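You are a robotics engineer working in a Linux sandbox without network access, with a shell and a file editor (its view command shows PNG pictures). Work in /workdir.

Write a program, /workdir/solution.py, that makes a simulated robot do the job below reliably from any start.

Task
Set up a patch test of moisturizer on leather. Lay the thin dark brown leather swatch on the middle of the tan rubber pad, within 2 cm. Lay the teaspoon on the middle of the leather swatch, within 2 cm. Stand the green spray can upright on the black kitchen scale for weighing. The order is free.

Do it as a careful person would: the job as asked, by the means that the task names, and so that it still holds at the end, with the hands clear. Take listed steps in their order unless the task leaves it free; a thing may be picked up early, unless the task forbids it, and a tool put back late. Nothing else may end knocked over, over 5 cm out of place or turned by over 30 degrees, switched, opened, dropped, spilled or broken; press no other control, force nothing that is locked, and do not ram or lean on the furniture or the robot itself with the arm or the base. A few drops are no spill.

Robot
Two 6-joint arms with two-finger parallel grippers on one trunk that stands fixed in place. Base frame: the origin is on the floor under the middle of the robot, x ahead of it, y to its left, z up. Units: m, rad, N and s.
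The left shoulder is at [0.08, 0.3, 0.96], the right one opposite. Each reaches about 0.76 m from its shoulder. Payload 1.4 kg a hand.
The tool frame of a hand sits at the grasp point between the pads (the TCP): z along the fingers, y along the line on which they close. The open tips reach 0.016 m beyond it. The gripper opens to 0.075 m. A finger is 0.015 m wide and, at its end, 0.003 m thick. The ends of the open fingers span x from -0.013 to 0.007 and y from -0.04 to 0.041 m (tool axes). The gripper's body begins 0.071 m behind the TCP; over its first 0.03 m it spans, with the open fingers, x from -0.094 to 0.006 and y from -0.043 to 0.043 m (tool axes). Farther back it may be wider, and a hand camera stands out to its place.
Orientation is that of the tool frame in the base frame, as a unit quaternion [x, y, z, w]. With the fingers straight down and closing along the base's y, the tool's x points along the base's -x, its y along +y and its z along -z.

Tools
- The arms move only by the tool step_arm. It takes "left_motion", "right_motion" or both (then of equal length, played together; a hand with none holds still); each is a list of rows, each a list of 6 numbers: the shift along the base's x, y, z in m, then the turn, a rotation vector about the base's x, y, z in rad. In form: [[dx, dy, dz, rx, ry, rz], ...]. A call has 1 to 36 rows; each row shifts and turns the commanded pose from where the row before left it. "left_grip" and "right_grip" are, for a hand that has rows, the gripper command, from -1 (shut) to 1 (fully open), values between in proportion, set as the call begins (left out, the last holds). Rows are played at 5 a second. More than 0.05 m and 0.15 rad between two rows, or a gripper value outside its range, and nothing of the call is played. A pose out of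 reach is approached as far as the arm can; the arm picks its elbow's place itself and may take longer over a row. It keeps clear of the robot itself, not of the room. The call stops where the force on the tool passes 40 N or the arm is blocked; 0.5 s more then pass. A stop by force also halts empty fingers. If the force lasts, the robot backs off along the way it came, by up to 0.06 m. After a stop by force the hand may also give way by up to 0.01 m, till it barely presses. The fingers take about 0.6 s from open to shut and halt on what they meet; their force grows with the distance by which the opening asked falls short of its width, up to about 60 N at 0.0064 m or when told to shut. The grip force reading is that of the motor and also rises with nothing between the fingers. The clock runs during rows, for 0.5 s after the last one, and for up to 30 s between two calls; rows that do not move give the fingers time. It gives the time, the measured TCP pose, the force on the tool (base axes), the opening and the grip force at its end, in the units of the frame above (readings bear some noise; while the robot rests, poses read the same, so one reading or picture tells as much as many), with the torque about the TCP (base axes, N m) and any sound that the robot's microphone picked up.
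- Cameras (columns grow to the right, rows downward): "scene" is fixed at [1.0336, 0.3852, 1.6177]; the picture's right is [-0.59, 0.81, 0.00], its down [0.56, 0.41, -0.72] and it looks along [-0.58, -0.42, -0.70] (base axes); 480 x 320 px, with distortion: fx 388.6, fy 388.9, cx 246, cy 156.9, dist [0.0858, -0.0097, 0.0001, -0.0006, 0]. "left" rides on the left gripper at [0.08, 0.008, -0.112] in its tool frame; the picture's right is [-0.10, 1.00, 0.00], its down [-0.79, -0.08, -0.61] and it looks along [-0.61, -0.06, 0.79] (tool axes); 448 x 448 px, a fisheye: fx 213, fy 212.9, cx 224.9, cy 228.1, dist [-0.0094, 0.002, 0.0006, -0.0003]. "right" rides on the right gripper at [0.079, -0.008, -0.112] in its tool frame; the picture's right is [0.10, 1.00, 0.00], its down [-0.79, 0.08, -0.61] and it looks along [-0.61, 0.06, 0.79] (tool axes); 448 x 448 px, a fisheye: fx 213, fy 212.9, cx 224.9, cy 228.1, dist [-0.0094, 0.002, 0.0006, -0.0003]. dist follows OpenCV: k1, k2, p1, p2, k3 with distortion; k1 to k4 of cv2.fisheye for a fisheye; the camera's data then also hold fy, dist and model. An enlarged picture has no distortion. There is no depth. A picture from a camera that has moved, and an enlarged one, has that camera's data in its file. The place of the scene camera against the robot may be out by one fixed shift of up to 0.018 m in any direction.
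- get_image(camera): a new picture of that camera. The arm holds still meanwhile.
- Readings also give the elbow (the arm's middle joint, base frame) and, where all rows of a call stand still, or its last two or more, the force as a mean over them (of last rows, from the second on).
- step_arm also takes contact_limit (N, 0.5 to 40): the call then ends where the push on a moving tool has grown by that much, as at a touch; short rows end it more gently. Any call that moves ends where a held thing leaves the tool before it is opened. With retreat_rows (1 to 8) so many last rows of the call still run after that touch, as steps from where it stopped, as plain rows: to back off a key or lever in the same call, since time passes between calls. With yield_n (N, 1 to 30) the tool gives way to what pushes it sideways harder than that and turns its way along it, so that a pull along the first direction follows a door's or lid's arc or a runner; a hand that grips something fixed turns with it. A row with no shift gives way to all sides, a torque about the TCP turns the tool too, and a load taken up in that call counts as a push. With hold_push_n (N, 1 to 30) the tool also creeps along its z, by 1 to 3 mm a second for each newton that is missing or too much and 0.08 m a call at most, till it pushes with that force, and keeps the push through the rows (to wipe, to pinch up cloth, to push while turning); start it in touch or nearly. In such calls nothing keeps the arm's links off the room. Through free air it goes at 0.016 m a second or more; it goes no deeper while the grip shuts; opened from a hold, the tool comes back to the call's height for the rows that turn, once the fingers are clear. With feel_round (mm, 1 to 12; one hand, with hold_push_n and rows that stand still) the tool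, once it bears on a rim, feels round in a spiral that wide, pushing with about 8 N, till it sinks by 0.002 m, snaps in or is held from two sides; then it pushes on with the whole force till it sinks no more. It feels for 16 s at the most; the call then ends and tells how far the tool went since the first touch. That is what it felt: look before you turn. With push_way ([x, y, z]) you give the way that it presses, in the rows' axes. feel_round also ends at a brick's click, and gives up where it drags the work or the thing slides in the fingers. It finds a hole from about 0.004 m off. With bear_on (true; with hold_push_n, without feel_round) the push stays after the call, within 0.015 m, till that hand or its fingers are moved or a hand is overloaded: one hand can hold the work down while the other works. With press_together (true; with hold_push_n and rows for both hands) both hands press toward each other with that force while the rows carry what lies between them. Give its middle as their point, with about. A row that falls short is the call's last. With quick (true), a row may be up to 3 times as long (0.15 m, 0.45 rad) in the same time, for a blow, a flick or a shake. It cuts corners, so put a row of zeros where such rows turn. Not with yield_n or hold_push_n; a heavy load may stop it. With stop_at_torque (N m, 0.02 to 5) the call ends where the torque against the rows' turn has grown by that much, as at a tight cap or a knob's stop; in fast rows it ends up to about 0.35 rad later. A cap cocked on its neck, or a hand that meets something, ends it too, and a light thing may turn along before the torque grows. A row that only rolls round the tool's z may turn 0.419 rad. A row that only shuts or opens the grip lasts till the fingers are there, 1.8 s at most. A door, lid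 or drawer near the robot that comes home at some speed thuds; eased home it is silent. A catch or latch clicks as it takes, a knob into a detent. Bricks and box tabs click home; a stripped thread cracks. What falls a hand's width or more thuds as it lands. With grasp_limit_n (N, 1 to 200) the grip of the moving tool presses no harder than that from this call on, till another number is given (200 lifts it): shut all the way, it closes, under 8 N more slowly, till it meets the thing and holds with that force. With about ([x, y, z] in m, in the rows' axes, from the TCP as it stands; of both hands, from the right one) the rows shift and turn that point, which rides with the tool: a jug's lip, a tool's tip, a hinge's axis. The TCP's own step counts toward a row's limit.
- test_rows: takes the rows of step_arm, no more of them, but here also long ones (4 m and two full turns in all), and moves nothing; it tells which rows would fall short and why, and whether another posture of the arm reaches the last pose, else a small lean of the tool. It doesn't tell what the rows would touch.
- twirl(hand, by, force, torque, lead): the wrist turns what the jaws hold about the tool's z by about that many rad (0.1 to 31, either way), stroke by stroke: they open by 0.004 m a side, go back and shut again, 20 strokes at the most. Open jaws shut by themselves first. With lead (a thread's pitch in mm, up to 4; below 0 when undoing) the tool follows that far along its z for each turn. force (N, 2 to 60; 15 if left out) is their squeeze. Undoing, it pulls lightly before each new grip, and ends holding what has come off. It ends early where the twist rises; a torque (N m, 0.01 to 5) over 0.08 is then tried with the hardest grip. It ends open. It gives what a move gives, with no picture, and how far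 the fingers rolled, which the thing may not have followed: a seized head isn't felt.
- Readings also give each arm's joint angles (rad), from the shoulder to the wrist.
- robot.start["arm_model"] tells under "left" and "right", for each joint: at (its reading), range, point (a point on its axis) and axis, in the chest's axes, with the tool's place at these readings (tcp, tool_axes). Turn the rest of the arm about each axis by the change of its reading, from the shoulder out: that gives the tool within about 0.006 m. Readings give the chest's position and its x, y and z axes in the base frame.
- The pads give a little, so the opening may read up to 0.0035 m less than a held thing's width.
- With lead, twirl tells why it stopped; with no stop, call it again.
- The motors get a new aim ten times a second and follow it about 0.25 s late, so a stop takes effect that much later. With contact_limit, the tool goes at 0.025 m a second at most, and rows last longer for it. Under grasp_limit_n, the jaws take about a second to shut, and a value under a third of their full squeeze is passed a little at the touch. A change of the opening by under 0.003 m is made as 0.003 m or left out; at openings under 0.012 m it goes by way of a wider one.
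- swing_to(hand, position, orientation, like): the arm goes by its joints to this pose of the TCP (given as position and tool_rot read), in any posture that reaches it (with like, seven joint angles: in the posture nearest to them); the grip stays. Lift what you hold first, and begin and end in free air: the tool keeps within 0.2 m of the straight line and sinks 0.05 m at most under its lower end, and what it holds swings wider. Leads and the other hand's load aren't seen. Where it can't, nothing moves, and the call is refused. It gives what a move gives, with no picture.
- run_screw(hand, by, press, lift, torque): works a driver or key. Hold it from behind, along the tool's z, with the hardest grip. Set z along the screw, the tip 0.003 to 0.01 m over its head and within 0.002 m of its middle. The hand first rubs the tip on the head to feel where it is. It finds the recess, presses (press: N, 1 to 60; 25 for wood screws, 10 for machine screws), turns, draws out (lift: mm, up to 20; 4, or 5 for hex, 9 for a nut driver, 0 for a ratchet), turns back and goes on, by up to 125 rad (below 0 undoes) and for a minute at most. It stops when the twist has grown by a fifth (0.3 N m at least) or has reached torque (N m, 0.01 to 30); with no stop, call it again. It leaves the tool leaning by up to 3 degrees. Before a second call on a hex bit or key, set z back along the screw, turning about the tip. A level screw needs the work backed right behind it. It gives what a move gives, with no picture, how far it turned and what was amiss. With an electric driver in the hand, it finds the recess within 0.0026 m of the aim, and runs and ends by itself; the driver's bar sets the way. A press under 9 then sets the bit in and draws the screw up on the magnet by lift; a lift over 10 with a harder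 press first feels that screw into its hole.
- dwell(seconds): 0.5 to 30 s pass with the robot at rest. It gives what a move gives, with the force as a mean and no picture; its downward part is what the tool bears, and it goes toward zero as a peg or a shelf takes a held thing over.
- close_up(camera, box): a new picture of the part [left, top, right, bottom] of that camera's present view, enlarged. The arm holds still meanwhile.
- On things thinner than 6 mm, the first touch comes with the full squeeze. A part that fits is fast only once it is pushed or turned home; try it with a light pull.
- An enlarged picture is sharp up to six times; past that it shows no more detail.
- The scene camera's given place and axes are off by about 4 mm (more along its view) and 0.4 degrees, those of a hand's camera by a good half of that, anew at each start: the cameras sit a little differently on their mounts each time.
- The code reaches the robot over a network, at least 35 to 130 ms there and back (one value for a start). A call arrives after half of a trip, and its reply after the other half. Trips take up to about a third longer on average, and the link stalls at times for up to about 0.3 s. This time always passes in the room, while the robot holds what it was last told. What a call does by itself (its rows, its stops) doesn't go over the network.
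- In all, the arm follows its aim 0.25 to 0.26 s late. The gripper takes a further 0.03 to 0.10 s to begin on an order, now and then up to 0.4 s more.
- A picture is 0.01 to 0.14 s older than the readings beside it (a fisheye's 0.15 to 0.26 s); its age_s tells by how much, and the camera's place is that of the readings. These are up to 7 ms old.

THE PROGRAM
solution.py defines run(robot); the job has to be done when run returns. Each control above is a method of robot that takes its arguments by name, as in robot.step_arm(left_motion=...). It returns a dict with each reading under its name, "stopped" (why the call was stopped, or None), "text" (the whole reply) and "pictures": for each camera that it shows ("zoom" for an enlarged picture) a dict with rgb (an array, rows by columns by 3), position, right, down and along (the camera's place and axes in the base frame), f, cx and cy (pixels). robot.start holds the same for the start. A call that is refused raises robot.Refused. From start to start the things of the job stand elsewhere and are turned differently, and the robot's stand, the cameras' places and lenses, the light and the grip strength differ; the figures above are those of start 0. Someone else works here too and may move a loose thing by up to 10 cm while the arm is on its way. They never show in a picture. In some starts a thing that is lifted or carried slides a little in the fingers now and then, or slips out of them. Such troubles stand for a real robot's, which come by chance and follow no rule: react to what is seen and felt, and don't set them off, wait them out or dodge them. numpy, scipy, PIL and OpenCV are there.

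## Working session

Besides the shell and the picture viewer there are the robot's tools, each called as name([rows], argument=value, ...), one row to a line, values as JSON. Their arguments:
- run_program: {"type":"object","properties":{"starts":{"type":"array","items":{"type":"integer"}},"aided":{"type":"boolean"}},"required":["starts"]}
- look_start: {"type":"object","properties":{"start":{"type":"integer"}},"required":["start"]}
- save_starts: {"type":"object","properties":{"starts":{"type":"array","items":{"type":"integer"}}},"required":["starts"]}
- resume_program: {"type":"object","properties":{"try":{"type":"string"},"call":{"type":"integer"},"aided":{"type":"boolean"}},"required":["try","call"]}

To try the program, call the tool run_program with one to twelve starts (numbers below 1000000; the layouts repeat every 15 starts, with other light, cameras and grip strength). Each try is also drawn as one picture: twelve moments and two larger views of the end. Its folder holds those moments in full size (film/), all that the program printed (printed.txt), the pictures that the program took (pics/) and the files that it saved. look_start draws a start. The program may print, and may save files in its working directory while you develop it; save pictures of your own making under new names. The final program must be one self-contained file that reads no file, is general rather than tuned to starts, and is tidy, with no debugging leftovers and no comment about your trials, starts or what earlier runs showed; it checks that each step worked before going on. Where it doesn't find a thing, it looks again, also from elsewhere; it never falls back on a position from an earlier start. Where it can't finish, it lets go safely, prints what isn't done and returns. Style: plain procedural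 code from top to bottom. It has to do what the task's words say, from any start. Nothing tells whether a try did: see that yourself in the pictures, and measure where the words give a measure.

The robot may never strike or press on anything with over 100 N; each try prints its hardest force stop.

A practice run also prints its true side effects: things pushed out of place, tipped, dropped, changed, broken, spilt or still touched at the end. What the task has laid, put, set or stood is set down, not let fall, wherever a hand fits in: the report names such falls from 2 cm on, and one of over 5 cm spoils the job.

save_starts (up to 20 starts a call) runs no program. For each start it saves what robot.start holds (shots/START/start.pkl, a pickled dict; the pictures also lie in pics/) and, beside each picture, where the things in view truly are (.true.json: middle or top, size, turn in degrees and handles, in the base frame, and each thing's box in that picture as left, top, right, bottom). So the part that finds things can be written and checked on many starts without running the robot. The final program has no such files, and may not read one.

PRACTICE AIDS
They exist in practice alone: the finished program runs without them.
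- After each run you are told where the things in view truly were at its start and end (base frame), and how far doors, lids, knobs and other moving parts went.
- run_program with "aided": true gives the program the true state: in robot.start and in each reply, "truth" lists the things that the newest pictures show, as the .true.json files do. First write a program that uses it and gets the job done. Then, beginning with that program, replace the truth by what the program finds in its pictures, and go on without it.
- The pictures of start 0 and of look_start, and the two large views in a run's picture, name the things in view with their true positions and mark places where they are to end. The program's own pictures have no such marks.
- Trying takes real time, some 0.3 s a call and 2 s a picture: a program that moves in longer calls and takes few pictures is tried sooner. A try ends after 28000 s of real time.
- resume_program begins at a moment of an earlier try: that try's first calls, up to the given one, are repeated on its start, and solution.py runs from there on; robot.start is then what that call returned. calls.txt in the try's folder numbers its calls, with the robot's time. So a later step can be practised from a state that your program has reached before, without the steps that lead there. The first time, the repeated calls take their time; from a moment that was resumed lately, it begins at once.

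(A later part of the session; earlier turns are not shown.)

```bash
cd /workdir && cat parts/10_head.py && cat parts/60_steps.py
```

```text
"""Patch test: leather swatch onto the pad, spray can onto the scale, teaspoon onto the swatch.

The scene camera finds the things by colour and outline. The hand camera measures each one again
from close by, in the frame of the arm's own readings, before it is gripped or laid on.
A pose is a pair (position, rotation matrix). Lengths are in m, angles in rad.
"""
import itertools

import cv2
import numpy as np
from scipy.spatial import ConvexHull
from scipy.spatial.transform import Rotation

DEG = np.pi / 180
UP = np.array([0.0, 0.0, 1.0])

# Heights of the surfaces that things rest on.
TABLE = 0.914
PAD_TOP = TABLE + 0.012
SCALE_TOP = TABLE + 0.018
POT_TOP = TABLE + 0.095
CAN_RADIUS = 0.026


# ---------------------------------------------------------------- geometry

def turn(vector):
    """The rotation matrix of a rotation vector, or of each in a list."""
    vector = np.asarray(vector, float)
    return cv2.Rodrigues(vector)[0] if vector.ndim == 1 else Rotation.from_rotvec(vector).as_matrix()


def turn_between(a, b):
    return Rotation.from_matrix(b @ a.T).as_rotvec()


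def heading(vector):
    return np.arctan2(vector[1], vector[0])


def level(angle):
    return np.array([np.cos(angle), np.sin(angle), 0.0])


def apart(a, b):
    """Distance between two points as seen from above."""
    return float(np.hypot(a[0] - b[0], a[1] - b[1]))


def at_height(point, z):
    return np.array([point[0], point[1], z])


def join(a, b):
    """Pose b, given in the frame of pose a, in the frame that a is given in."""
    return a[0] + a[1] @ b[0], a[1] @ b[1]


def inverse(a):
    return -a[1].T @ a[0], a[1].T


def moved(pose, shift):
    return pose[0] + shift, pose[1]


def backed(pose, back, up=0.0):
    """A tool pose drawn back along its fingers, and raised."""
    return moved(pose, up * UP - back * pose[1][:, 2])


def pointing(yaw, pitch, roll=0.0):
    """Tool axes with the fingers toward yaw, dipped by pitch; at roll 0 they close level."""
    return turn(yaw * UP) @ turn([0, np.pi / 2 + pitch, 0]) @ turn(roll * UP)


def raised(swatch):
    """Whether the swatch lies up on the pot of cotton buds."""
    return swatch[0][2] > TABLE + 0.055


def lying(can):
    return can[1][2, 2] < 0.7


def lying_can(middle, yaw):
    """The pose of a can that lies with its middle over this point of the ground and its top toward yaw."""
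    return middle + CAN_RADIUS * UP - 0.1 * level(yaw), pointing(yaw, 0)


def slab(length, width, corner, layers):
    """Points on a box with rounded corners; layers are (height, inset)."""
    points = []
    for (z, inset), k, a in itertools.product(layers, range(4), (0, 30, 60, 90)):
        middle = np.sign(level((90 * k + 45) * DEG)) * [length / 2 - corner, width / 2 - corner, 0]
        points.append(middle + (corner - inset) * level((90 * k + a) * DEG) + z * UP)
    return np.array(points)


def spoon_rim():
    """The rim of the teaspoon, in order round it; its bowl is at +x."""
    side = [(-0.069, 0.0035, 0.002), (-0.064, 0.0046, 0.002), (-0.046, 0.0042, 0.002), (-0.026, 0.0035, 0.005),
            (-0.002, 0.0027, 0.010), (0.017, 0.0022, 0.013), (0.023, 0.003, 0.012)]
    side += [(0.0465 - 0.0235 * np.cos(a), 0.0145 * np.sin(a), 0.010) for a in np.arange(25, 180, 15) * DEG]
    return np.vstack([side, (np.array(side) * [1, -1, 1])[::-1]])


# Each thing's points, about the middle of its underside.
SHAPE = {
    "pad": slab(0.15, 0.2, 0.006, [(0.002, 0), (0.009, 0), (0.012, 0.003)]),
    "scale": slab(0.17, 0.22, 0.02, [(0.004, 0.002), (0.016, 0), (0.018, 0.001)]),
    "swatch": np.array([(x, s * y, z) for x, y in [(-0.074, 0.0595), (0.059, 0.060), (0.074, 0.045)]
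                        for s in (1, -1) for z in (0, 0.002)]),
    "can": np.array([r * level(a) + z * UP for a in np.arange(0, 360, 15) * DEG for z, r in
                     [(0.001, 0.024), (0.006, 0.026), (0.125, 0.026), (0.145, 0.0245), (0.17, 0.0215),
                      (0.204, 0.0165), (0.221, 0.0145)]]),
    "spoon": spoon_rim(),
}

# Tones against the table top, each with its spread: log brightness, log red/green, log green/blue.
# A second tone is that of a side in the shade, or of a glossy surface where it mirrors the light.
TONE = {
    "table": [((0.0, 0.0, 0.0), (0.5, 0.07, 0.07))],
    "pad": [((-0.44, 0.26, 0.19), (0.35, 0.07, 0.07))],
    "swatch": [((-1.05, 0.35, 0.29), (0.30, 0.11, 0.12))],
    "can": [((-0.15, -0.07, 0.09), (0.45, 0.045, 0.06)), ((-0.45, -0.04, 0.16), (0.4, 0.04, 0.06))],
    "scale": [((-1.40, 0.03, 0.03), (0.45, 0.08, 0.16)), ((-0.70, 0.02, -0.17), (0.25, 0.06, 0.07))],
}


# ---------------------------------------------------------------- the steps

def grip(robot, hand, kind, force=200):
    """Shut the fingers, and check by their opening that they hold the thing."""
    play(robot, hand, [], opening=0, still=7, grasp_limit_n=force)
    if not WIDTH[kind][0] < gap(hand) < WIDTH[kind][1]:
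        raise Setback(f"the {hand} hand has missed the {kind}")
    load[hand] = (kind, join(inverse(tool(hand)), world[kind]))


def lower(robot, hand, pose, beyond=0.02):
    """Go down to a pose in small steps, or up to so far beyond it, until the tool or its load is felt to rest."""
    start, heights = tool(hand)[0] - pose[0], []
    for _ in range(45):
        now = tool(hand)
        height = now[0][2] - pose[0][2]
        heights.append(height)
        stalled = sum(before - height < 0.003 for before in heights[:-1])
        if stalled >= (3 if height < 0.008 else 8):
            return
        if height < -beyond:
            break
        step = 0.008 if height > 0.025 else 0.004
        aim = pose[0] + start * np.clip((height - step - 0.008) / max(start[2] - 0.008, 0.001), 0, 1)
        play(robot, hand, [moved(now, at_height(aim - now[0], 0) * (0.7 if height > 0.004 else 0) - step * UP)])
    raise Setback(f"the {hand} hand feels nothing to rest on")


def withdraw(robot, hand):
    """Take an empty hand away from what it worked on."""
    for back in (0.065, 0.045, 0.025):
        pose = backed(tool(hand), back, 0.02)
        if room(hand, [pose], obstacles(hand, SHAPE), gap(hand)) > 0.005:
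            return move(robot, hand, pose, step=0.012, within=0.02)


def let_go(robot, hand, opening):
    kind, in_hand = load.pop(hand)
    world[kind] = join(tool(hand), in_hand)
    fallen.discard(kind)
    play(robot, hand, [], opening=opening, still=3)
    withdraw(robot, hand)


def take_swatch(robot, hand, hold):
    """Take the swatch by its faces, where it overhangs the pot."""
    pose = join(world["swatch"], hold)
    travel(robot, hand, backed(pose, 0.06, 0.05), opening=0)
    confirm(robot, "swatch")
    locate_hand(robot, hand, "swatch")
    move(robot, hand, backed(pose, 0.05), opening=0.06)
    confirm(robot, "swatch")
    move(robot, hand, pose, step=0.01, within=0.002)
    confirm(robot, "swatch")
    grip(robot, hand, "swatch")


def lay_swatch(robot, hand):
    """Set the swatch's far edge on the pad, ease the near edge down, and draw the fingers out."""
    yaw = plan_swatch_laying(hand, load[hand][1])[1]
    travel(robot, hand, moved(swatch_laying(load[hand][1], yaw)[0], 0.045 * UP))
    confirm(robot, "pad")
    locate_hand(robot, hand, "pad")
    for height in (0.015, 0):
        see_load(robot, hand, "scene", (0.01, 0.01, 0.001, 0.02, 0.02, 0.1))
        leaning, low, out = swatch_laying(load[hand][1], yaw)
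        move(robot, hand, moved(leaning, height * UP), step=0.008)
        confirm(robot, "pad")
    world["swatch"] = swatch_laid(load.pop(hand)[1], yaw)
    move(robot, hand, low, step=0.005, within=0.006, opening=0.024)
    move(robot, hand, out, step=0.008, within=0.012)
    move(robot, hand, moved(out, 0.06 * UP), within=0.02)


def slide_swatch(robot, goal):
    """Slide the lying swatch toward a goal with the fingertips."""
    hand, pose, stroke = plan_swatch_slide(goal)
    travel(robot, hand, backed(pose, 0.03, 0.03), opening=0)
    locate_hand(robot, hand, "swatch")
    move(robot, hand, moved(pose, 0.022 * UP), step=0.008, within=0.005)
    landing = pose[0] + TIP * pose[1][:, 2]
    if landing[2] < TABLE + 0.001 and outside("pad", world["swatch"][0]) < -0.005:
        move(robot, hand, moved(pose, 0.007 * UP), step=0.008, within=0.003)
    else:
        lower(robot, hand, pose)
    if abs(tool(hand)[0][2] - pose[0][2] - 0.003) < 0.009:
        if outside("swatch", landing) < 0:
            play(robot, hand, straight(tool(hand), moved(tool(hand), -0.025 * UP), 0.01))
        start, asked = tool(hand)[0], np.zeros(3)
        for _ in range(10):
            rest = at_height(pose[0] + stroke - tool(hand)[0], 0)
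            if rest @ stroke < 0.003 * np.linalg.norm(stroke) or apart(asked, tool(hand)[0] - start) > 0.07:
                break
            rest *= min(0.8, 0.03 / np.linalg.norm(rest))
            play(robot, hand, straight(tool(hand), moved(tool(hand), rest), 0.006))
            asked += rest
        # The arm is sprung by as much as it trails; that is taken back before the fingers lift.
        play(robot, hand, straight(tool(hand), moved(tool(hand), at_height(tool(hand)[0] - start - asked, 0)), 0.015))
    move(robot, hand, moved(tool(hand), 0.035 * UP), within=0.015)


def take_can(robot, hand, hold):
    """Take the can round its body, below its button and collar."""
    pose = join(world["can"], hold)
    travel(robot, hand, moved(can_nearing(hand, pose, 0.1), (0 if lying(world["can"]) else 0.02) * UP), opening=OPEN)
    locate_hand(robot, hand, "can")
    move(robot, hand, can_nearing(hand, pose, 0.055))
    locate_hand(robot, hand, "can", 0.4)
    move(robot, hand, can_nearing(hand, pose, 0.045))
    move(robot, hand, pose, step=0.01)
    locate_hand(robot, hand, "can", 0.2)
    if apart(tool(hand)[0], pose[0]) > 0.004:
        move(robot, hand, pose, step=0.01)
    grip(robot, hand, "can")


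def rest_can(robot, hand):
    """Stand a can that has slid down in the fingers on the nearest clear place."""
    axes = load[hand][1][1]
    load[hand] = ("can", (-np.interp(gap(hand), (0.03, 0.04, 0.051), (0.21, 0.177, 0.125)) * axes[:, 2], axes))
    see_load(robot, hand, hand, (0.008, 0.008, 0.012, 0.15, 0.15, 0))
    see_load(robot, hand, "scene", (0.006, 0.006, 0.003, 0.06, 0.06, 0))
    pose = join(plan_can_rest(hand, load[hand][1]), inverse(load[hand][1]))
    if apart(pose[0], tool(hand)[0]) > 0.02:
        move(robot, hand, moved(tool(hand), 0.025 * UP), step=0.008, within=0.01)
        height = max(pose[0][2] + 0.02, tool(hand)[0][2])
        move(robot, hand, (at_height(pose[0], height), pose[1]), step=0.008, within=0.01)
    play(robot, hand, straight(tool(hand), (at_height(pose[0], tool(hand)[0][2]), pose[1]), 0.008))
    lower(robot, hand, pose, 0.05)
    let_go(robot, hand, OPEN)


def relay_can(robot, hand):
    """Lay a toppled can where it can be gripped in a way that lets it be stood."""
    pose = join(plan_can_relay(hand, load[hand][1])[1], inverse(load[hand][1]))
    travel(robot, hand, moved(pose, 0.04 * UP), within=0.012)
    lower(robot, hand, pose, 0.04)
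    let_go(robot, hand, OPEN)


def stand_can(robot, hand):
    """Stand the can on the pan, as near to its middle as the arm reaches safely."""
    stood = plan_can_standing(hand, load[hand][1], tool(hand))[1]
    travel(robot, hand, over_scale(hand, join(stood, inverse(load[hand][1]))), within=0.02)
    confirm(robot, "scale")
    see_load(robot, hand, hand, (0.004, 0.004, 0.01, 0.06, 0.06, 0))
    see_load(robot, hand, "scene", (0.006, 0.006, 0.002, 0.02, 0.02, 0))
    pose = join(stood, inverse(load[hand][1]))
    if room(hand, [pose], obstacles(hand, ("can", "scale")), OPEN) < 0:
        raise Setback("the can has shifted in the fingers")
    play(robot, hand, straight(tool(hand), (tool(hand)[0], pose[1]), 0.008))
    lower(robot, hand, pose)
    confirm(robot, "scale")
    let_go(robot, hand, OPEN)


def take_spoon(robot, hand, hold):
    """Pinch the arch of the spoon's handle, with the fingertips down on the ground."""
    travel(robot, hand, backed(join(world["spoon"], hold), 0.03, 0.03), opening=0.045)
    locate_hand(robot, hand, "spoon")
    # The handle rolls if one finger meets it early, and the fingertips stick once they touch down.
    for attempt in range(3):
        move(robot, hand, moved(join(world["spoon"], hold), 0.022 * UP), step=0.008, within=0.005, opening=0.028)
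        seen_from = tool(hand)
        locate_hand(robot, hand, "spoon", 0.4)
        aside = (-between_fingers(hand, seen_from) * np.array([0, 1, 0]), np.eye(3))
        lower(robot, hand, join(join(world["spoon"], hold), aside))
        play(robot, hand, [moved(tool(hand), 0.008 * UP)])
        locate_hand(robot, hand, "spoon", 0.2)
        if abs(join(inverse(join(world["spoon"], hold)), tool(hand))[0][1] - aside[0][1]) < 0.0017 + 0.0005 * attempt:
            break
    grip(robot, hand, "spoon", 25)


def lay_spoon(robot, hand):
    """Lower the spoon onto the middle of the swatch until it rests."""
    see_load(robot, hand, hand, (0.004, 0.004, 0.002, 0.06, 0.06, 0.06))
    axes = plan_spoon_laying(hand, load[hand][1], tool(hand)[1], np.arange(-8, 9, 4) * DEG)[1]
    travel(robot, hand, moved(spoon_laying(load[hand][1], axes), 0.035 * UP))
    locate_hand(robot, hand, "swatch")
    see_load(robot, hand, hand, (0.004, 0.004, 0.002, 0.06, 0.06, 0.06))
    lower(robot, hand, spoon_laying(load[hand][1], axes))
    let_go(robot, hand, 0.024)


def carry(robot, hand, put):
    """Lift the held thing and put it in its place. Where that fails again and again, put it back."""
    taken = tool(hand)
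    for attempt in range(7):
        try:
            if hangs_by_neck(hand):
                return rest_can(robot, hand)
            move(robot, hand, moved(tool(hand), (0.02 if attempt else 0.04) * UP), within=0.03 if attempt else 0.008)
            if attempt > 1:
                travel(robot, hand, moved(taken, 0.04 * UP), within=0.02)
            if attempt > 4:
                lower(robot, hand, taken)
                return let_go(robot, hand, min(gap(hand) + 0.04, OPEN))
            if attempt:
                survey(robot)
            return put(robot, hand)
        except (Setback, robot.Refused, ValueError, LookupError) as trouble:
            if hand not in load:
                raise
            print(trouble)


def bring(robot, plan, take, put):
    """Take a thing and put it in its place. The hand ends empty, whatever happens."""
    hand, hold = plan
    try:
        take(robot, hand, hold)
        carry(robot, hand, put)
    except (Setback, robot.Refused) as trouble:
        print(trouble)
        play(robot, hand, [], opening=min(gap(hand) + 0.024, OPEN), still=3)
        withdraw(robot, hand)
        bias[hand] = (np.zeros(3), np.eye(3))
    if hand in load:
        try:
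            lower(robot, hand, moved(tool(hand), (TABLE - join(tool(hand), load[hand][1])[0][2]) * UP), 0.06)
        finally:
            let_go(robot, hand, min(gap(hand) + 0.04, OPEN))


def do_step(robot, kind):
    if kind == "spoon":
        bring(robot, plan_spoon_grip(), take_spoon, lay_spoon)
    elif kind == "can":
        try:
            plan, put = plan_can_grip(), stand_can
        except Setback:
            if not lying(world["can"]):
                raise
            plan, put = plan_can_fetch(), relay_can
        bring(robot, plan, take_can, put)
    elif raised(world["swatch"]):
        bring(robot, plan_swatch_grip(), take_swatch, lay_swatch)
    else:
        slide_swatch(robot, world["pad"][0])


# ---------------------------------------------------------------- the job

PLACE = {"swatch": "pad", "can": "scale", "spoon": "swatch"}


def in_place(kind):
    """Whether a thing was last seen where it belongs. What has fallen there is set down anew, if it can be gripped."""
    if kind in fallen and kind != "swatch":
        return False
    if kind == "can":
        return not lying(world["can"]) and on_pan(world["can"][0], 0.058)
    return apart(world[kind][0], world[PLACE[kind]][0]) < 0.014 and world[kind][0][2] < TABLE + 0.03


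def begin(robot):
    for record in (reading, world, table, load, fallen, latest, missed):
        record.clear()
    reading.update(robot.start)
    latest["scene"] = robot.start["pictures"]["scene"]
    bias.update({hand: (np.zeros(3), np.eye(3)) for hand in BASE})


def clear_arms(robot):
    for hand in BASE:
        if tool(hand)[0][2] < 0.97:
            move(robot, hand, (at_height(tool(hand)[0], 1.0), tool(hand)[1]), step=0.03, within=0.02)
        park(robot, hand)


def run(robot):
    """Round by round: clear the arms away, look at everything, and do the first step that is not seen to be done."""
    begin(robot)
    undone, tries, misses = list(PLACE), dict.fromkeys(PLACE, 0), dict.fromkeys(SHAPE, 0)
    for _ in range(28):
        try:
            clear_arms(robot)
            unseen = [kind for kind in survey(robot) if misses[kind] > 1 or not search(robot, kind)]
            for kind in unseen:
                misses[kind] += 1
            seen = [kind for kind in PLACE if kind not in unseen and PLACE[kind] not in unseen]
            undone = [kind for kind in PLACE if kind not in seen or not in_place(kind)]
            ready = [kind for kind in undone if kind in seen and tries[kind] < 10 and PLACE[kind] not in undone]
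            if not ready and all(misses[kind] > 1 for kind in unseen):
                break
            if ready:
                tries[ready[0]] += 1
                do_step(robot, ready[0])
        except (Setback, robot.Refused, ValueError, LookupError) as trouble:
            print(trouble)
    if undone:
        print("Not done:", ", ".join(f"the {kind} on the {PLACE[kind]}" for kind in undone))
```

```bash
cd /workdir && cat parts/30_arm.py && cat parts/40_plan.py
```

```text
# ---------------------------------------------------------------- the arms

BASE = {"left": np.array([0.06, 0.3, 0.96]), "right": np.array([0.06, -0.3, 0.96])}
SHOULDER, UPPER_ARM, FOREARM, WRIST, ELBOW_BEND = 0.02, 0.264, 0.2522, 0.0738, 0.2395
WRIST_TO_TCP = np.array([0.044, 0.0, 0.167])
LOWEST = np.array([-2.5, -1.5, ELBOW_BEND + 0.1, -1.535, -1.535, -2.05])
HIGHEST = np.array([2.5, 2.05, 3.05, 1.535, 1.535, 2.05])
OPEN = 0.075
TIP = 0.016
WIDTH = {"swatch": (0.0006, 0.005), "can": (0.048, 0.056), "spoon": (0.0008, 0.012)}  # the opening on each, well held

# Balls (x, y, z, radius) that cover the gripper's body and the camera on its stalk, in tool axes.
HAND_BALLS = [(x, y, -0.085, 0.022) for x in (-0.012, -0.044, -0.076) for y in (-0.026, 0, 0.026)] + [
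    (-0.044, 0, -0.13, 0.035), (-0.044, 0, -0.167, 0.035), (0.005, 0, -0.118, 0.01), (0.03, 0, -0.118, 0.01),
    (0.055, 0, -0.118, 0.01), (0.083, 0, -0.117, 0.018)]

reading = {}  # the robot's latest readings
bias = {}  # for each hand: the shift and the turn from its pose as read to its pose as seen
world = {}  # the pose at which each thing was last seen
table = {}  # where its near edge is
load = {}  # for a hand that holds a thing: its kind and its pose in tool axes
fallen = set()  # things that have slipped out and have not been set down since


class Setback(Exception):
    """A step did not go as planned, and has to be begun again."""


def tool(hand):
    """The tool's pose as read, corrected by what its camera has seen."""
    shift, twist = bias[hand]
    return (np.array(reading[hand + "_position"]) + shift,
            twist @ Rotation.from_quat(reading[hand + "_tool_rot"]).as_matrix())


def gap(hand):
    return reading[hand + "_finger_gap"]


def hangs_by_neck(hand):
    return hand in load and load[hand][0] == "can" and gap(hand) < WIDTH["can"][0]


def joints(hand, pose):
    """The six joint angles for a tool pose; None where it is too far away."""
    axes = bias[hand][1].T @ pose[1]
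    wrist = pose[0] - bias[hand][0] - axes @ WRIST_TO_TCP - BASE[hand]
    swing = heading(wrist)
    flat = turn(-swing * UP) @ axes
    pitch = np.arctan2(-flat[2, 2], flat[0, 2])
    out = np.hypot(wrist[0], wrist[1]) - SHOULDER - WRIST * np.cos(pitch)
    up = wrist[2] + WRIST * np.sin(pitch)
    cosine = (out ** 2 + up ** 2 - UPPER_ARM ** 2 - FOREARM ** 2) / (2 * UPPER_ARM * FOREARM)
    if abs(cosine) > 1:
        return None
    fold = np.arccos(cosine)
    lean = np.arctan2(out, up) - np.arctan2(FOREARM * np.sin(fold), UPPER_ARM + FOREARM * cosine)
    return np.array([swing, lean, fold + ELBOW_BEND, np.pi / 2 + pitch - lean - fold - ELBOW_BEND,
                     np.arcsin(np.clip(flat[1, 2], -1, 1)), np.arctan2(flat[1, 0], flat[1, 1])])


def posture(hand, q):
    """The tool pose for joint angles, and balls (x, y, z, radius) that cover the arm up to the wrist."""
    swing = turn(q[0] * UP)
    shoulder = BASE[hand] + bias[hand][0] + swing @ [SHOULDER, 0, 0]
    elbow = shoulder + swing @ turn([0, q[1], 0]) @ UP * UPPER_ARM
    knuckle = elbow + swing @ turn([0, q[1] + q[2] - ELBOW_BEND, 0]) @ UP * FOREARM
    link = swing @ turn([0, q[1] + q[2] + q[3], 0])
    wrist = knuckle + link @ UP * WRIST
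    axes = link @ turn([-q[4], 0, 0]) @ turn(q[5] * UP)
    points = [*np.linspace(shoulder, elbow, 5)[2:], *np.linspace(elbow, knuckle, 6)[1:], wrist - 0.06 * link[:, 0]]
    return (wrist + axes @ WRIST_TO_TCP, bias[hand][1] @ axes), np.c_[points, np.full(len(points), 0.04)]


def arm_balls(hand, q, opening, held=None):
    """Balls that cover an arm, its hand and what it holds."""
    pose, arm = posture(hand, q)
    balls = HAND_BALLS + [(x, side * (opening / 2 + y), z, radius) for side in (1, -1) for x, y, z, radius in
                          [(-0.002, 0, 0.011, 0.006), (-0.006, 0.002, -0.012, 0.009),
                           (-0.012, 0.006, -0.035, 0.013), (-0.022, 0.008, -0.056, 0.016)]]
    if held:
        cover = {"can": [(0, 0, z, CAN_RADIUS) for z in (0.026, 0.07, 0.115, 0.16, 0.2)],
                 "swatch": [(x, y, 0, 0.004) for x in np.linspace(-0.07, 0.07, 7) for y in np.linspace(-0.056, 0.056, 6)],
                 "spoon": [(x, 0, 0.012, 0.012) for x in (-0.06, -0.03, 0.03, 0.06)]}[held[0]]
        balls = balls + [(*(held[1][0] + held[1][1] @ ball[:3]), ball[3]) for ball in cover]
    balls = np.array(balls)
    return np.vstack([arm, np.c_[balls[:, :3] @ pose[1].T + pose[0], balls[:, 3]]])


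def obstacles(hand, without=()):
    """Upright blocks to keep clear of. Rows: x, y, yaw, half length, half width, rounding, bottom, top."""
    wall = min([-0.62] + [pose[0][1] - 0.1 for pose in world.values()])
    blocks = [(0, wall - 1, 0, 3, 1, 0, 0, 3), (-0.05, 0, 0, 0, 0, 0.06, 0, 3), (-1.25, 0, 0, 1, 3, 0, 0, 3)]
    if "table" not in without:
        blocks.append((0, 0, 0, 3, 3, 0, 0, TABLE))
    sizes = {"pad": (0.075, 0.1, 0, 0.012), "scale": (0.085, 0.11, 0, 0.018), "swatch": (0.074, 0.06, 0, 0.003),
             "spoon": (0.06, 0, 0.015, 0.014), "pot": (0, 0, 0.037, 0.095), "can": (0, 0, CAN_RADIUS, 0.225)}
    for kind, (place, axes) in world.items():
        if kind in without:
            continue
        if kind == "can" and lying((place, axes)):
            middle = place + 0.11 * axes[:, 2]
            blocks.append((*middle[:2], heading(axes[:, 2]), 0.09, 0, CAN_RADIUS, 0, place[2] + CAN_RADIUS))
        else:
            blocks.append((*place[:2], heading(axes[:, 0]), *sizes[kind][:3], place[2], place[2] + sizes[kind][3]))
    other = "left" if hand == "right" else "right"
    blocks += [(x, y, 0, 0, 0, r, z - r, z + r) for x, y, z, r in arm_balls(other, present_joints(other), OPEN)]
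    return np.array(blocks, float)


def present_joints(hand):
    q = reading[hand + "_joint angles"]
    found = joints(hand, tool(hand))
    return found if found is not None else np.array([heading(tool(hand)[0] - BASE[hand]), q[1], q[3], q[4], 0, 0])


def clearance(balls, blocks):
    """The least distance between any ball and any block."""
    dx, dy = balls[:, 0, None] - blocks[:, 0], balls[:, 1, None] - blocks[:, 1]
    cos, sin = np.cos(blocks[:, 2]), np.sin(blocks[:, 2])
    aside = np.hypot(np.maximum(np.abs(dx * cos + dy * sin) - blocks[:, 3], 0),
                     np.maximum(np.abs(dy * cos - dx * sin) - blocks[:, 4], 0)) - blocks[:, 5]
    over = np.maximum(blocks[:, 6] - balls[:, 2, None], balls[:, 2, None] - blocks[:, 7])
    distance = np.hypot(np.maximum(aside, 0), np.maximum(over, 0)) + np.minimum(np.maximum(aside, over), 0)
    return float((distance - balls[:, 3, None]).min())


def slack(q):
    """How much farther the arm could stretch."""
    return (UPPER_ARM + FOREARM) * (1 - np.cos((q[2] - ELBOW_BEND) / 2))


def room(hand, poses, blocks, opening, held=None):
    """The least room at these tool poses, to obstacles and to the arm's limits; below 0 where one fails."""
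    angles = [joints(hand, pose) for pose in poses]
    if any(q is None for q in angles):
        return -1.0
    spare = min(min(0.15 * np.minimum(q - LOWEST, HIGHEST - q).min(), 4 * slack(q)) for q in angles)
    return spare if spare < 0 else min(spare, *(clearance(arm_balls(hand, q, opening, held), blocks) for q in angles))


def play(robot, hand, poses, opening=None, still=1, **options):
    """Lead the tool through poses, as far as it can reach them."""
    poses = [tool(hand)] + list(poses)
    rows = [[*map(float, b[0] - a[0]), *map(float, turn_between(a[1], b[1]))] for a, b in zip(poses, poses[1:])]
    rows += [[0.0] * 6] * still
    if opening is not None:
        options[hand + "_grip"] = float(2 * opening / OPEN - 1)
    for first in range(0, len(rows), 36):
        before = gap(hand)
        reading.update(robot.step_arm(**{hand + "_motion": rows[first:first + 36]}, **options))
        if hand in load and gap(hand) < WIDTH[load[hand][0]][0] / 2:
            kind, in_hand = load.pop(hand)
            world[kind] = join(tool(hand), in_hand)
            fallen.add(kind)
            raise Setback(f"the {kind} has slipped out of the {hand} hand")
        if hangs_by_neck(hand) and gap(hand) < before - 0.002:
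            raise Setback("the can has slid down in the fingers")
        if reading["stopped"]:
            raise Setback(f"the {hand} arm was stopped: {reading['stopped']}")
        if "out of reach" in reading["text"]:
            return


def straight(start, end, step):
    twist = turn_between(start[1], end[1])
    count = int(max(np.linalg.norm(end[0] - start[0]) / step, np.linalg.norm(twist) / min(5 * step, 0.12))) + 1
    return [(start[0] + (end[0] - start[0]) * t, turn(twist * t) @ start[1]) for t in np.arange(1, count + 1) / count]


def move(robot, hand, pose, step=0.015, within=0.003, opening=None):
    """Go straight to a pose, and make up for what the soft joints fall short."""
    for _ in range(3):
        play(robot, hand, straight(tool(hand), pose, step), opening)
        if np.linalg.norm(tool(hand)[0] - pose[0]) < within:
            return
    if np.linalg.norm(tool(hand)[0] - pose[0]) > 0.015 + within:
        raise Setback(f"the {hand} arm does not get where it should")


def way(*stops):
    """Joint angles from each stop to the next."""
    return np.vstack([np.linspace(a, b, int(np.abs(b - a).max() / 0.04) + 2)[1:] for a, b in zip(stops, stops[1:])])


def detours(hand, start, goal):
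    """Indirect ways between two postures: with the arm drawn back, with the tool level, and by scattered stops."""
    drawn_back = [np.array([0, -a, b, a - b + c, 0, 0]) for a, b, c in [
        (0, 0, 0), (0.08, 0.05, 0), (0.2, 0, 0), (0.2, 0.25, 0), (0.3, 0.4, 0), (0.5, 0.3, 0), (0.6, 0.8, 0),
        (0.9, 0.8, 0), (0.4, 0, -0.4)]]
    stops = [[start + a, goal + b] for a, b in itertools.product(drawn_back, repeat=2)]
    ends = [posture(hand, q)[0] for q in (start, goal)]
    for rise, t in itertools.product((0, 0.015, 0.03, 0.06), (0, 0.3)):
        z = max(pose[0][2] for pose in ends) + rise
        stops.append([joints(hand, (at_height(a[0] + t * (b[0] - a[0]), z), a[1])) for a, b in (ends, ends[::-1])])
    rng = np.random.default_rng(0)
    stops += [[start + t * (goal - start) + rng.normal(size=6) * [0.3, 0.4, 0.4, 0.4, 0.2, 0] for t in shares]
              for shares in [(0.5,), (0.2, 0.8)] * 60]
    return [way(start, *np.clip(between, LOWEST + [0.05, 0.05, 0.4, 0.05, 0.05, 0.05], HIGHEST - 0.05), goal)
            for between in stops if all(q is not None for q in between)]


def route(hand, goal, opening):
    """Joint angles along a short, low way to the goal that keeps clear of everything known."""
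    start, held = present_joints(hand), load.get(hand)
    blocks = obstacles(hand, held[:1] if held else ())
    ends = [clearance(arm_balls(hand, q, opening, held), blocks) for q in (start, goal)]

    def shortfall(path, enough=0.035):
        """How far the way comes nearer to things than it should; at its ends it may be as near as they are."""
        steps = np.arange(len(path))
        wanted = np.minimum(enough, np.minimum(ends[0] + 0.002 * steps, ends[1] + 0.002 * steps[::-1]) - 0.004)
        return max(need - clearance(arm_balls(hand, q, opening, held), blocks) for q, need in zip(path, wanted))

    def cost(path):
        return len(path) + (200 * max(posture(hand, q)[0][0][2] for q in path[::3]) if held else 0)

    best = (shortfall(way(start, goal)), way(start, goal))
    for path in sorted(detours(hand, start, goal), key=cost) if best[0] > 0 else []:
        best = min(best, (shortfall(path), path), key=lambda pair: pair[0])
        if best[0] <= 0:
            break
    if shortfall(best[1], 0.01) > 0:
        raise Setback(f"no clear way for the {hand} arm")
    return best[1]


def travel(robot, hand, pose, opening=None, within=0.006):
    """Go to a pose through free air."""
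    goal, step = joints(hand, pose), 0.02 if hand in load else 0.04
    if goal is None:
        raise Setback(f"out of the {hand} arm's reach")
    for _ in range(3):
        poses = [tool(hand)]
        path = [posture(hand, q)[0] for q in route(hand, goal, max(gap(hand), opening or 0))]
        for here, ahead in zip(path, path[1:] + [None]):
            if (ahead is None or np.linalg.norm(ahead[0] - poses[-1][0]) > step
                    or np.linalg.norm(turn_between(poses[-1][1], ahead[1])) > 0.11):
                poses += straight(poses[-1], here, step)
        play(robot, hand, poses[1:], opening)
        short = np.linalg.norm(tool(hand)[0] - pose[0])
        if short < within:
            return
        if short < 0.04:
            return move(robot, hand, pose, within=within)
    raise Setback(f"the {hand} arm does not get where it should")


# ---------------------------------------------------------------- choosing grips

SWATCH_DIP, SWATCH_LETGO_DIP = 14 * DEG, 24 * DEG
CAN_GRIP_HEIGHT = 0.118
ARCH = np.array([-0.004, 0, 0.009])  # where the spoon's handle is pinched


def best_of(options, what):
    """The option with the highest worth, from (room, liking, option); room counts up to 0.025."""
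    options = [(min(spare, 0.025) + liking, option) for spare, liking, option in options if spare > 0.002]
    if not options:
        raise Setback(f"no way to {what}")
    return max(options, key=lambda pair: pair[0])


def outside(kind, places):
    """How far places lie beyond a flat thing's outline, as seen from above; below 0 within it."""
    sides = ConvexHull(SHAPE[kind][:, :2]).equations
    return ((np.asarray(places) - world[kind][0]) @ world[kind][1][:, :2] @ sides[:, :2].T + sides[:, 2]).max(-1)


def overlap(kind, pose, other):
    """How far a thing at this pose reaches over another."""
    points = SHAPE[kind] @ pose[1].T + pose[0]
    return -outside(other, np.linspace(points[:, None], points, 6)).min()


def run_to(kind, start, direction, limit, beyond):
    """How far it is along a line until one is this far beyond a thing's outline, or back within that."""
    steps = np.arange(0, limit + 0.001, 0.001)
    out = outside(kind, start + steps[:, None] * direction) > beyond
    return min(steps[out != out[0]], default=limit)


def awkward(hand, pose):
    """A small cost for a wrist that is bent sideways and for an arm that is nearly straight."""
    q = joints(hand, pose)
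    return 0.0 if q is None else 0.005 * abs(q[4]) + 0.3 * max(0.04 - slack(q), 0)


def yaws_toward(hand, place, step=10):
    return heading(place - BASE[hand]) + np.arange(-60, 61, step) * DEG


def swatch_laid(in_hand, yaw):
    """The held swatch's pose on the pad's middle, with the fingers toward yaw."""
    return at_height(world["pad"][0], PAD_TOP), turn((yaw - heading(in_hand[1][2])) * UP)


def swatch_laying(in_hand, yaw):
    """Tool poses that lay the held swatch on the pad's middle: far edge down, near edge down, fingers out."""
    laid, ahead = swatch_laid(in_hand, yaw), level(yaw)
    flat = join(laid, inverse(in_hand))
    hinge = np.cross(UP, ahead)
    far = laid[0] + ahead * (SHAPE["swatch"] @ laid[1].T @ ahead).max()
    dip = turn(SWATCH_DIP * hinge)
    leaning = (far + dip @ (flat[0] - far), dip @ flat[1])
    axes = pointing(yaw, SWATCH_LETGO_DIP, np.sign(flat[1][2, 1]) * np.pi / 2)
    low = (at_height(flat[0] - 0.004 * ahead, PAD_TOP + 0.022), axes)
    return leaning, low, moved(low, -0.05 * ahead)


def plan_swatch_laying(hand, in_hand):
    """The worth of the best way to lay the held swatch, and the fingers' yaw for it."""
    blocks, options = obstacles(hand, ("swatch", "pad")), []
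    for yaw in yaws_toward(hand, world["pad"][0]):
        leaning, low, out = swatch_laying(in_hand, yaw)
        spare = min(room(hand, [moved(leaning, 0.02 * UP), moved(leaning, 0.07 * UP)], blocks, 0, ("swatch", in_hand)),
                    room(hand, [moved(pose, 0.01 * UP) for pose in (low, out)] + [moved(out, 0.1 * UP)], blocks, 0.02))
        askew = abs(swatch_laid(in_hand, yaw)[1][:, 0] @ world["pad"][1][:, 0])
        options.append((spare, -awkward(hand, leaning) - 0.003 * askew, yaw))
    return best_of(options, "lay the swatch on the pad")


def plan_swatch_grip():
    """The hand and the tool pose, in the swatch's frame, to take it by its faces where it overhangs."""
    swatch, options = world["swatch"], []
    for hand in BASE:
        blocks = obstacles(hand, ("swatch", "pot"))
        for roll in (np.pi / 2, -np.pi / 2):
            grips = []
            for yaw, aside in itertools.product(yaws_toward(hand, swatch[0]), (-0.03, 0, 0.03)):
                ahead = swatch[1].T @ level(yaw)
                tip = aside * np.cross(UP, ahead) - np.sqrt(0.056 ** 2 - aside ** 2) * ahead
                place = swatch[0] + swatch[1] @ tip
                depth = run_to("swatch", place, -level(yaw), 0.1, 0)
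                if depth < 0.022 or outside("swatch", place) > -0.016:
                    continue
                grip = (tip - (TIP + max(depth - 0.032, 0)) * ahead + 0.001 * UP, pointing(heading(ahead), 0, roll))
                pose = join(swatch, grip)
                spare = min(room(hand, [pose, backed(pose, 0.06), backed(pose, 0, 0.05)], blocks, 0.06),
                            room(hand, [backed(pose, 0.06, 0.05)], blocks, 0) - 0.005)
                grips.append((spare, -awkward(hand, pose) + 0.3 * min(depth, 0.03) - 0.05 * abs(aside), grip))
            try:
                worth, grip = best_of(grips, "grip the swatch")
                options.append((1, worth + plan_swatch_laying(hand, inverse(grip))[0], (hand, grip)))
            except Setback:
                continue
    return best_of(options, "take the swatch to the pad")[1]


def swatch_strokes(goal):
    """Ways for a fingertip to slide the lying swatch toward a goal: (what it gains, where it lands, its stroke).

    It pushes square on a rear edge, on the pad or up to the pad, or else drags on top, where it slips part of the way.
    """
    middle, axes = world["swatch"]
    offset, length = at_height(goal - middle, 0), apart(goal, middle)
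    on_top = middle - 0.025 * offset / length + 0.002 * UP
    strokes = [(min(0.15 * length, 0.006), on_top, offset * min(1.8, 0.07 / length))]
    for quarter, aside in itertools.product(range(4), (0, 0.015, -0.015)):
        ahead = level(heading(axes[:, 0]) + quarter * np.pi / 2)
        edge = middle + aside * np.cross(UP, ahead) - SHAPE["swatch"][:, quarter % 2].max() * ahead
        need = np.clip(offset @ ahead, 0, 0.09)
        if outside("pad", edge - 0.011 * ahead) < -0.002:
            start, stroke = at_height(edge - 0.011 * ahead, PAD_TOP), need + 0.006
        elif outside("pad", edge) > 0.008:
            need = run_to("pad", edge, ahead, need, 0.004)
            start, stroke = at_height(edge - 0.024 * ahead, TABLE), need + 0.017
        else:
            continue
        if need > 0.004:
            strokes.append((length - apart(offset, need * ahead) - 0.1 * abs(aside), start, stroke * ahead))
    return strokes


def plan_swatch_slide(goal):
    """The hand, the tool pose at which its shut fingertips land, and their stroke, to slide the swatch."""
    options = []
    for (gain, start, stroke), hand in itertools.product(swatch_strokes(goal), BASE):
        blocks = obstacles(hand, ("swatch", "pad", "table"))
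        for pitch, yaw in itertools.product(np.arange(45, 91, 7.5) * DEG, yaws_toward(hand, start, 20)):
            axes = pointing(yaw, pitch)
            pose = (start - TIP * axes[:, 2], axes)
            path = [moved(pose, t * stroke) for t in (0, 0.33, 0.67, 1)]
            spare = room(hand, path + [backed(pose, 0.03, 0.03), moved(path[-1], 0.03 * UP)], blocks, 0)
            options.append((spare, 2 * gain + 0.03 * pitch - awkward(hand, pose), (hand, pose, stroke)))
    return best_of(options, "slide the swatch")[1]


def scale_pan():
    """The middle of the weighing pan. The scale's display is at its -y end."""
    return join(world["scale"], (np.array([0, 0.018, 0.018]), np.eye(3)))[0]


def on_pan(place, within):
    return np.abs((place - scale_pan()) @ world["scale"][1])[:2].max() < within


def over_scale(hand, pose):
    """Where a can is held before it is stood at this tool pose: higher, and nearer to the shoulder."""
    return moved(pose, 0.04 * UP - 0.02 * level(heading(pose[0] - BASE[hand])))


def plan_can_standing(hand, in_hand, start, doubt=0.0):
    """The worth of the best way to stand the held can on the scale from a tool pose, and the can's pose there.

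    The scale may be nearer than it seems by doubt.
    """
    blocks, options, start = obstacles(hand, ("can", "scale")), [], joints(hand, start)
    for dx, dy in itertools.product(np.arange(-0.048 - doubt, 0.041, 0.008), (-0.032, -0.016, 0, 0.016, 0.032)):
        foot = scale_pan() + world["scale"][1] @ [dx, dy, 0]
        for yaw in heading(foot - BASE[hand]) + np.arange(-30, 31, 7.5) * DEG:
            stood = (foot, turn((yaw - heading(in_hand[1][2])) * UP))
            pose = join(stood, inverse(in_hand))
            spare = room(hand, [pose, over_scale(hand, pose), backed(pose, 0.06, 0.02)], blocks, OPEN)
            options.append((spare, -awkward(hand, pose) - 14 * np.hypot(dx, dy) ** 2, stood))
    options = sorted((o for o in options if o[0] > 0), key=lambda o: -min(o[0], 0.025) - o[1])[:25]
    for k, (spare, liking, stood) in enumerate(options):
        path = way(start, joints(hand, over_scale(hand, join(stood, inverse(in_hand))))) if start is not None else []
        blocked = any(clearance(arm_balls(hand, q, 0.05, ("can", in_hand)), blocks) < 0 for q in path[::2])
        options[k] = (spare, liking - 0.012 * blocked, stood)
    return best_of(options, "stand the can on the scale")


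def plan_can_rest(hand, in_hand):
    """The held can's pose on the nearest clear place, on the table or on the scale."""
    can, options = join(tool(hand), in_hand), []
    blocks = {TABLE: obstacles(hand, ("can", "table")), SCALE_TOP: obstacles(hand, ("can", "table", "scale"))}
    for dx, dy in itertools.product(np.arange(-0.09, 0.091, 0.01), repeat=2):
        foot = can[0] + [dx, dy, 0]
        z = SCALE_TOP if on_pan(foot, 0.04) else TABLE
        stood = (at_height(foot, z), turn(np.cross(can[1][:, 2], UP)) @ can[1])
        pose = join(stood, inverse(in_hand))
        if foot[0] > min(world["can"][0][0], world["pad"][0][0]) - 0.03:
            spare = room(hand, [pose, moved(pose, 0.03 * UP)], blocks[z], OPEN, ("can", in_hand))
            options.append((spare - 0.006, -np.hypot(dx, dy), stood))
    return best_of(options, "put the can down")[1]


def can_nearing(hand, pose, back):
    """A tool pose drawn back from a grip on the can: level where it stands, and less steep where it lies."""
    if pose[1][2, 2] > -0.5:
        return moved(pose, -back * level(heading(pose[1][:, 2])))
    rise = 10 * back * max(-pose[1][2, 2] - 0.7, 0) * np.cross(level(heading(pose[0] - BASE[hand])), UP)
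    return backed((pose[0], turn(rise) @ pose[1]), back)


def can_grips(hand, can, pitch, blocks, height=CAN_GRIP_HEIGHT, roll=0.0):
    """Options (room, liking, tool pose in the can's frame) to grip a can; the fingers dip footward by pitch."""
    options = []
    for yaw in (-0.22, 0, 0.22) if lying(can) else yaws_toward(hand, can[0]) - heading(can[1][:, 0]):
        grip = backed((height * UP, pointing(yaw, pitch, roll)), 0.004 * lying(can))
        pose = join(can, grip)
        path = [can_nearing(hand, pose, back) for back in (0, 0.05, 0.1)] + [moved(pose, 0.04 * UP)]
        options.append((room(hand, path, blocks, OPEN), -awkward(hand, pose), grip))
    return options


def plan_can_grip():
    """The hand and the tool pose, in the can's frame, to take it round its body so that it can be stood."""
    can, options = world["can"], []
    for hand, pitch in itertools.product(BASE, np.array([0, 4, 8, 12, 16]) * DEG):
        try:
            blocks = obstacles(hand, ("can", "table") if lying(can) else ("can",))
            worth, grip = best_of(can_grips(hand, can, pitch, blocks), "grip the can")
            lifted = moved(join(can, grip), 0.04 * UP)
            options.append((1, worth + plan_can_standing(hand, inverse(grip), lifted, 0.024)[0], (hand, grip)))
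        except Setback:
            continue
    return best_of(options, "take the can to the scale")[1]


def plan_can_relay(hand, in_hand):
    """The worth of the best place to lay the held can so that it can be taken from straight above, and its pose there."""
    blocks, options = obstacles(hand, ("can", "table")), []
    for dx, dy, yaw in itertools.product((0.05, 0.08, 0.11, 0.14), np.arange(-0.15, 0.16, 0.05),
                                         np.arange(-120, 121, 15) * DEG):
        can = lying_can(np.array([table["edge"] + dx, BASE[hand][1] + dy, TABLE]), yaw)
        pose = join(can, inverse(in_hand))
        spare = room(hand, [pose, moved(pose, 0.04 * UP), backed(pose, 0.05)], blocks, OPEN, ("can", in_hand))
        if spare > 0:
            spare = min(spare, max(option[0] for option in can_grips(hand, can, 4 * DEG, blocks)))
            options.append((spare, 0.05 * dx - 0.01 * apart(can[0], world["can"][0]) - awkward(hand, pose), can))
    return best_of(options, "lay the can within easy reach")


def plan_can_fetch():
    """The hand and the tool pose, in the can's frame, to take a lying can in a way that only serves to move it."""
    options = []
    styles = [(-52, 0.035, 0), (-45, 0.06, 0), (-30, 0.07, 0), (-15, 0.07, 0), (0, 0.07, 0)]
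    styles += [(pitch, CAN_GRIP_HEIGHT, np.pi) for pitch in (0, 15, 30, 45)]
    for hand, (pitch, height, roll) in itertools.product(BASE, styles):
        try:
            grips = can_grips(hand, world["can"], pitch * DEG, obstacles(hand, ("can", "table")), height, roll)
            worth, grip = best_of(grips, "grip the can")
            options.append((1, worth + plan_can_relay(hand, inverse(grip))[0] + 0.1 * height, (hand, grip)))
        except Setback:
            continue
    return best_of(options, "take up the lying can")[1]


def spoon_laying(in_hand, axes):
    """The tool pose, with these axes, at which the held spoon lies on the middle of the swatch."""
    return world["swatch"][0] + 0.002 * UP - axes @ in_hand[0], axes


def plan_spoon_laying(hand, in_hand, axes, tilts=(0,)):
    """The worth of the best way to turn the tool's axes to lay the spoon, and the axes then."""
    blocks, options = obstacles(hand, ("spoon", "swatch", "pad", "table")), []
    along = axes @ in_hand[1][:, 0]
    hinge = np.cross(UP, level(heading(along)))
    for yaw, tilt in itertools.product(np.arange(0, 360, 10) * DEG, tilts):
        pose = spoon_laying(in_hand, turn(yaw * UP) @ turn((np.arcsin(along[2]) + tilt) * hinge) @ axes)
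        spare = room(hand, [pose, moved(pose, 0.035 * UP), backed(pose, 0.03, 0.04)], blocks, 0.03, ("spoon", in_hand))
        across = abs(np.sin(heading(along) + yaw - heading(world["swatch"][1][:, 0])))
        options.append((spare, -awkward(hand, pose) - 0.012 * max(across - 0.5, 0) - 0.4 * abs(tilt), pose[1]))
    return best_of(options, "lay the spoon on the swatch")


def plan_spoon_grip():
    """The hand and the tool pose, in the spoon's frame, to pinch the arch of its handle."""
    spoon, options = world["spoon"], []
    for hand, pitch, yaw, roll in itertools.product(BASE, np.arange(45, 91, 5) * DEG, (0, np.pi), (0, np.pi)):
        axes = pointing(yaw, pitch, roll)
        grip = (at_height(ARCH, 0.002) - TIP * axes[:, 2], axes)
        pose = join(spoon, grip)
        spare = room(hand, [pose, moved(pose, 0.04 * UP), backed(pose, 0.03, 0.04)],
                     obstacles(hand, ("spoon", "swatch", "pad", "table")), 0.04)
        try:
            if spare > 0:
                liking = plan_spoon_laying(hand, inverse(grip), pose[1])[0] - awkward(hand, pose)
                options.append((spare, liking - 0.01 * abs(pitch - 70 * DEG), (hand, grip)))
        except Setback:
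            continue
    return best_of(options, "take the spoon to the swatch")[1]
```

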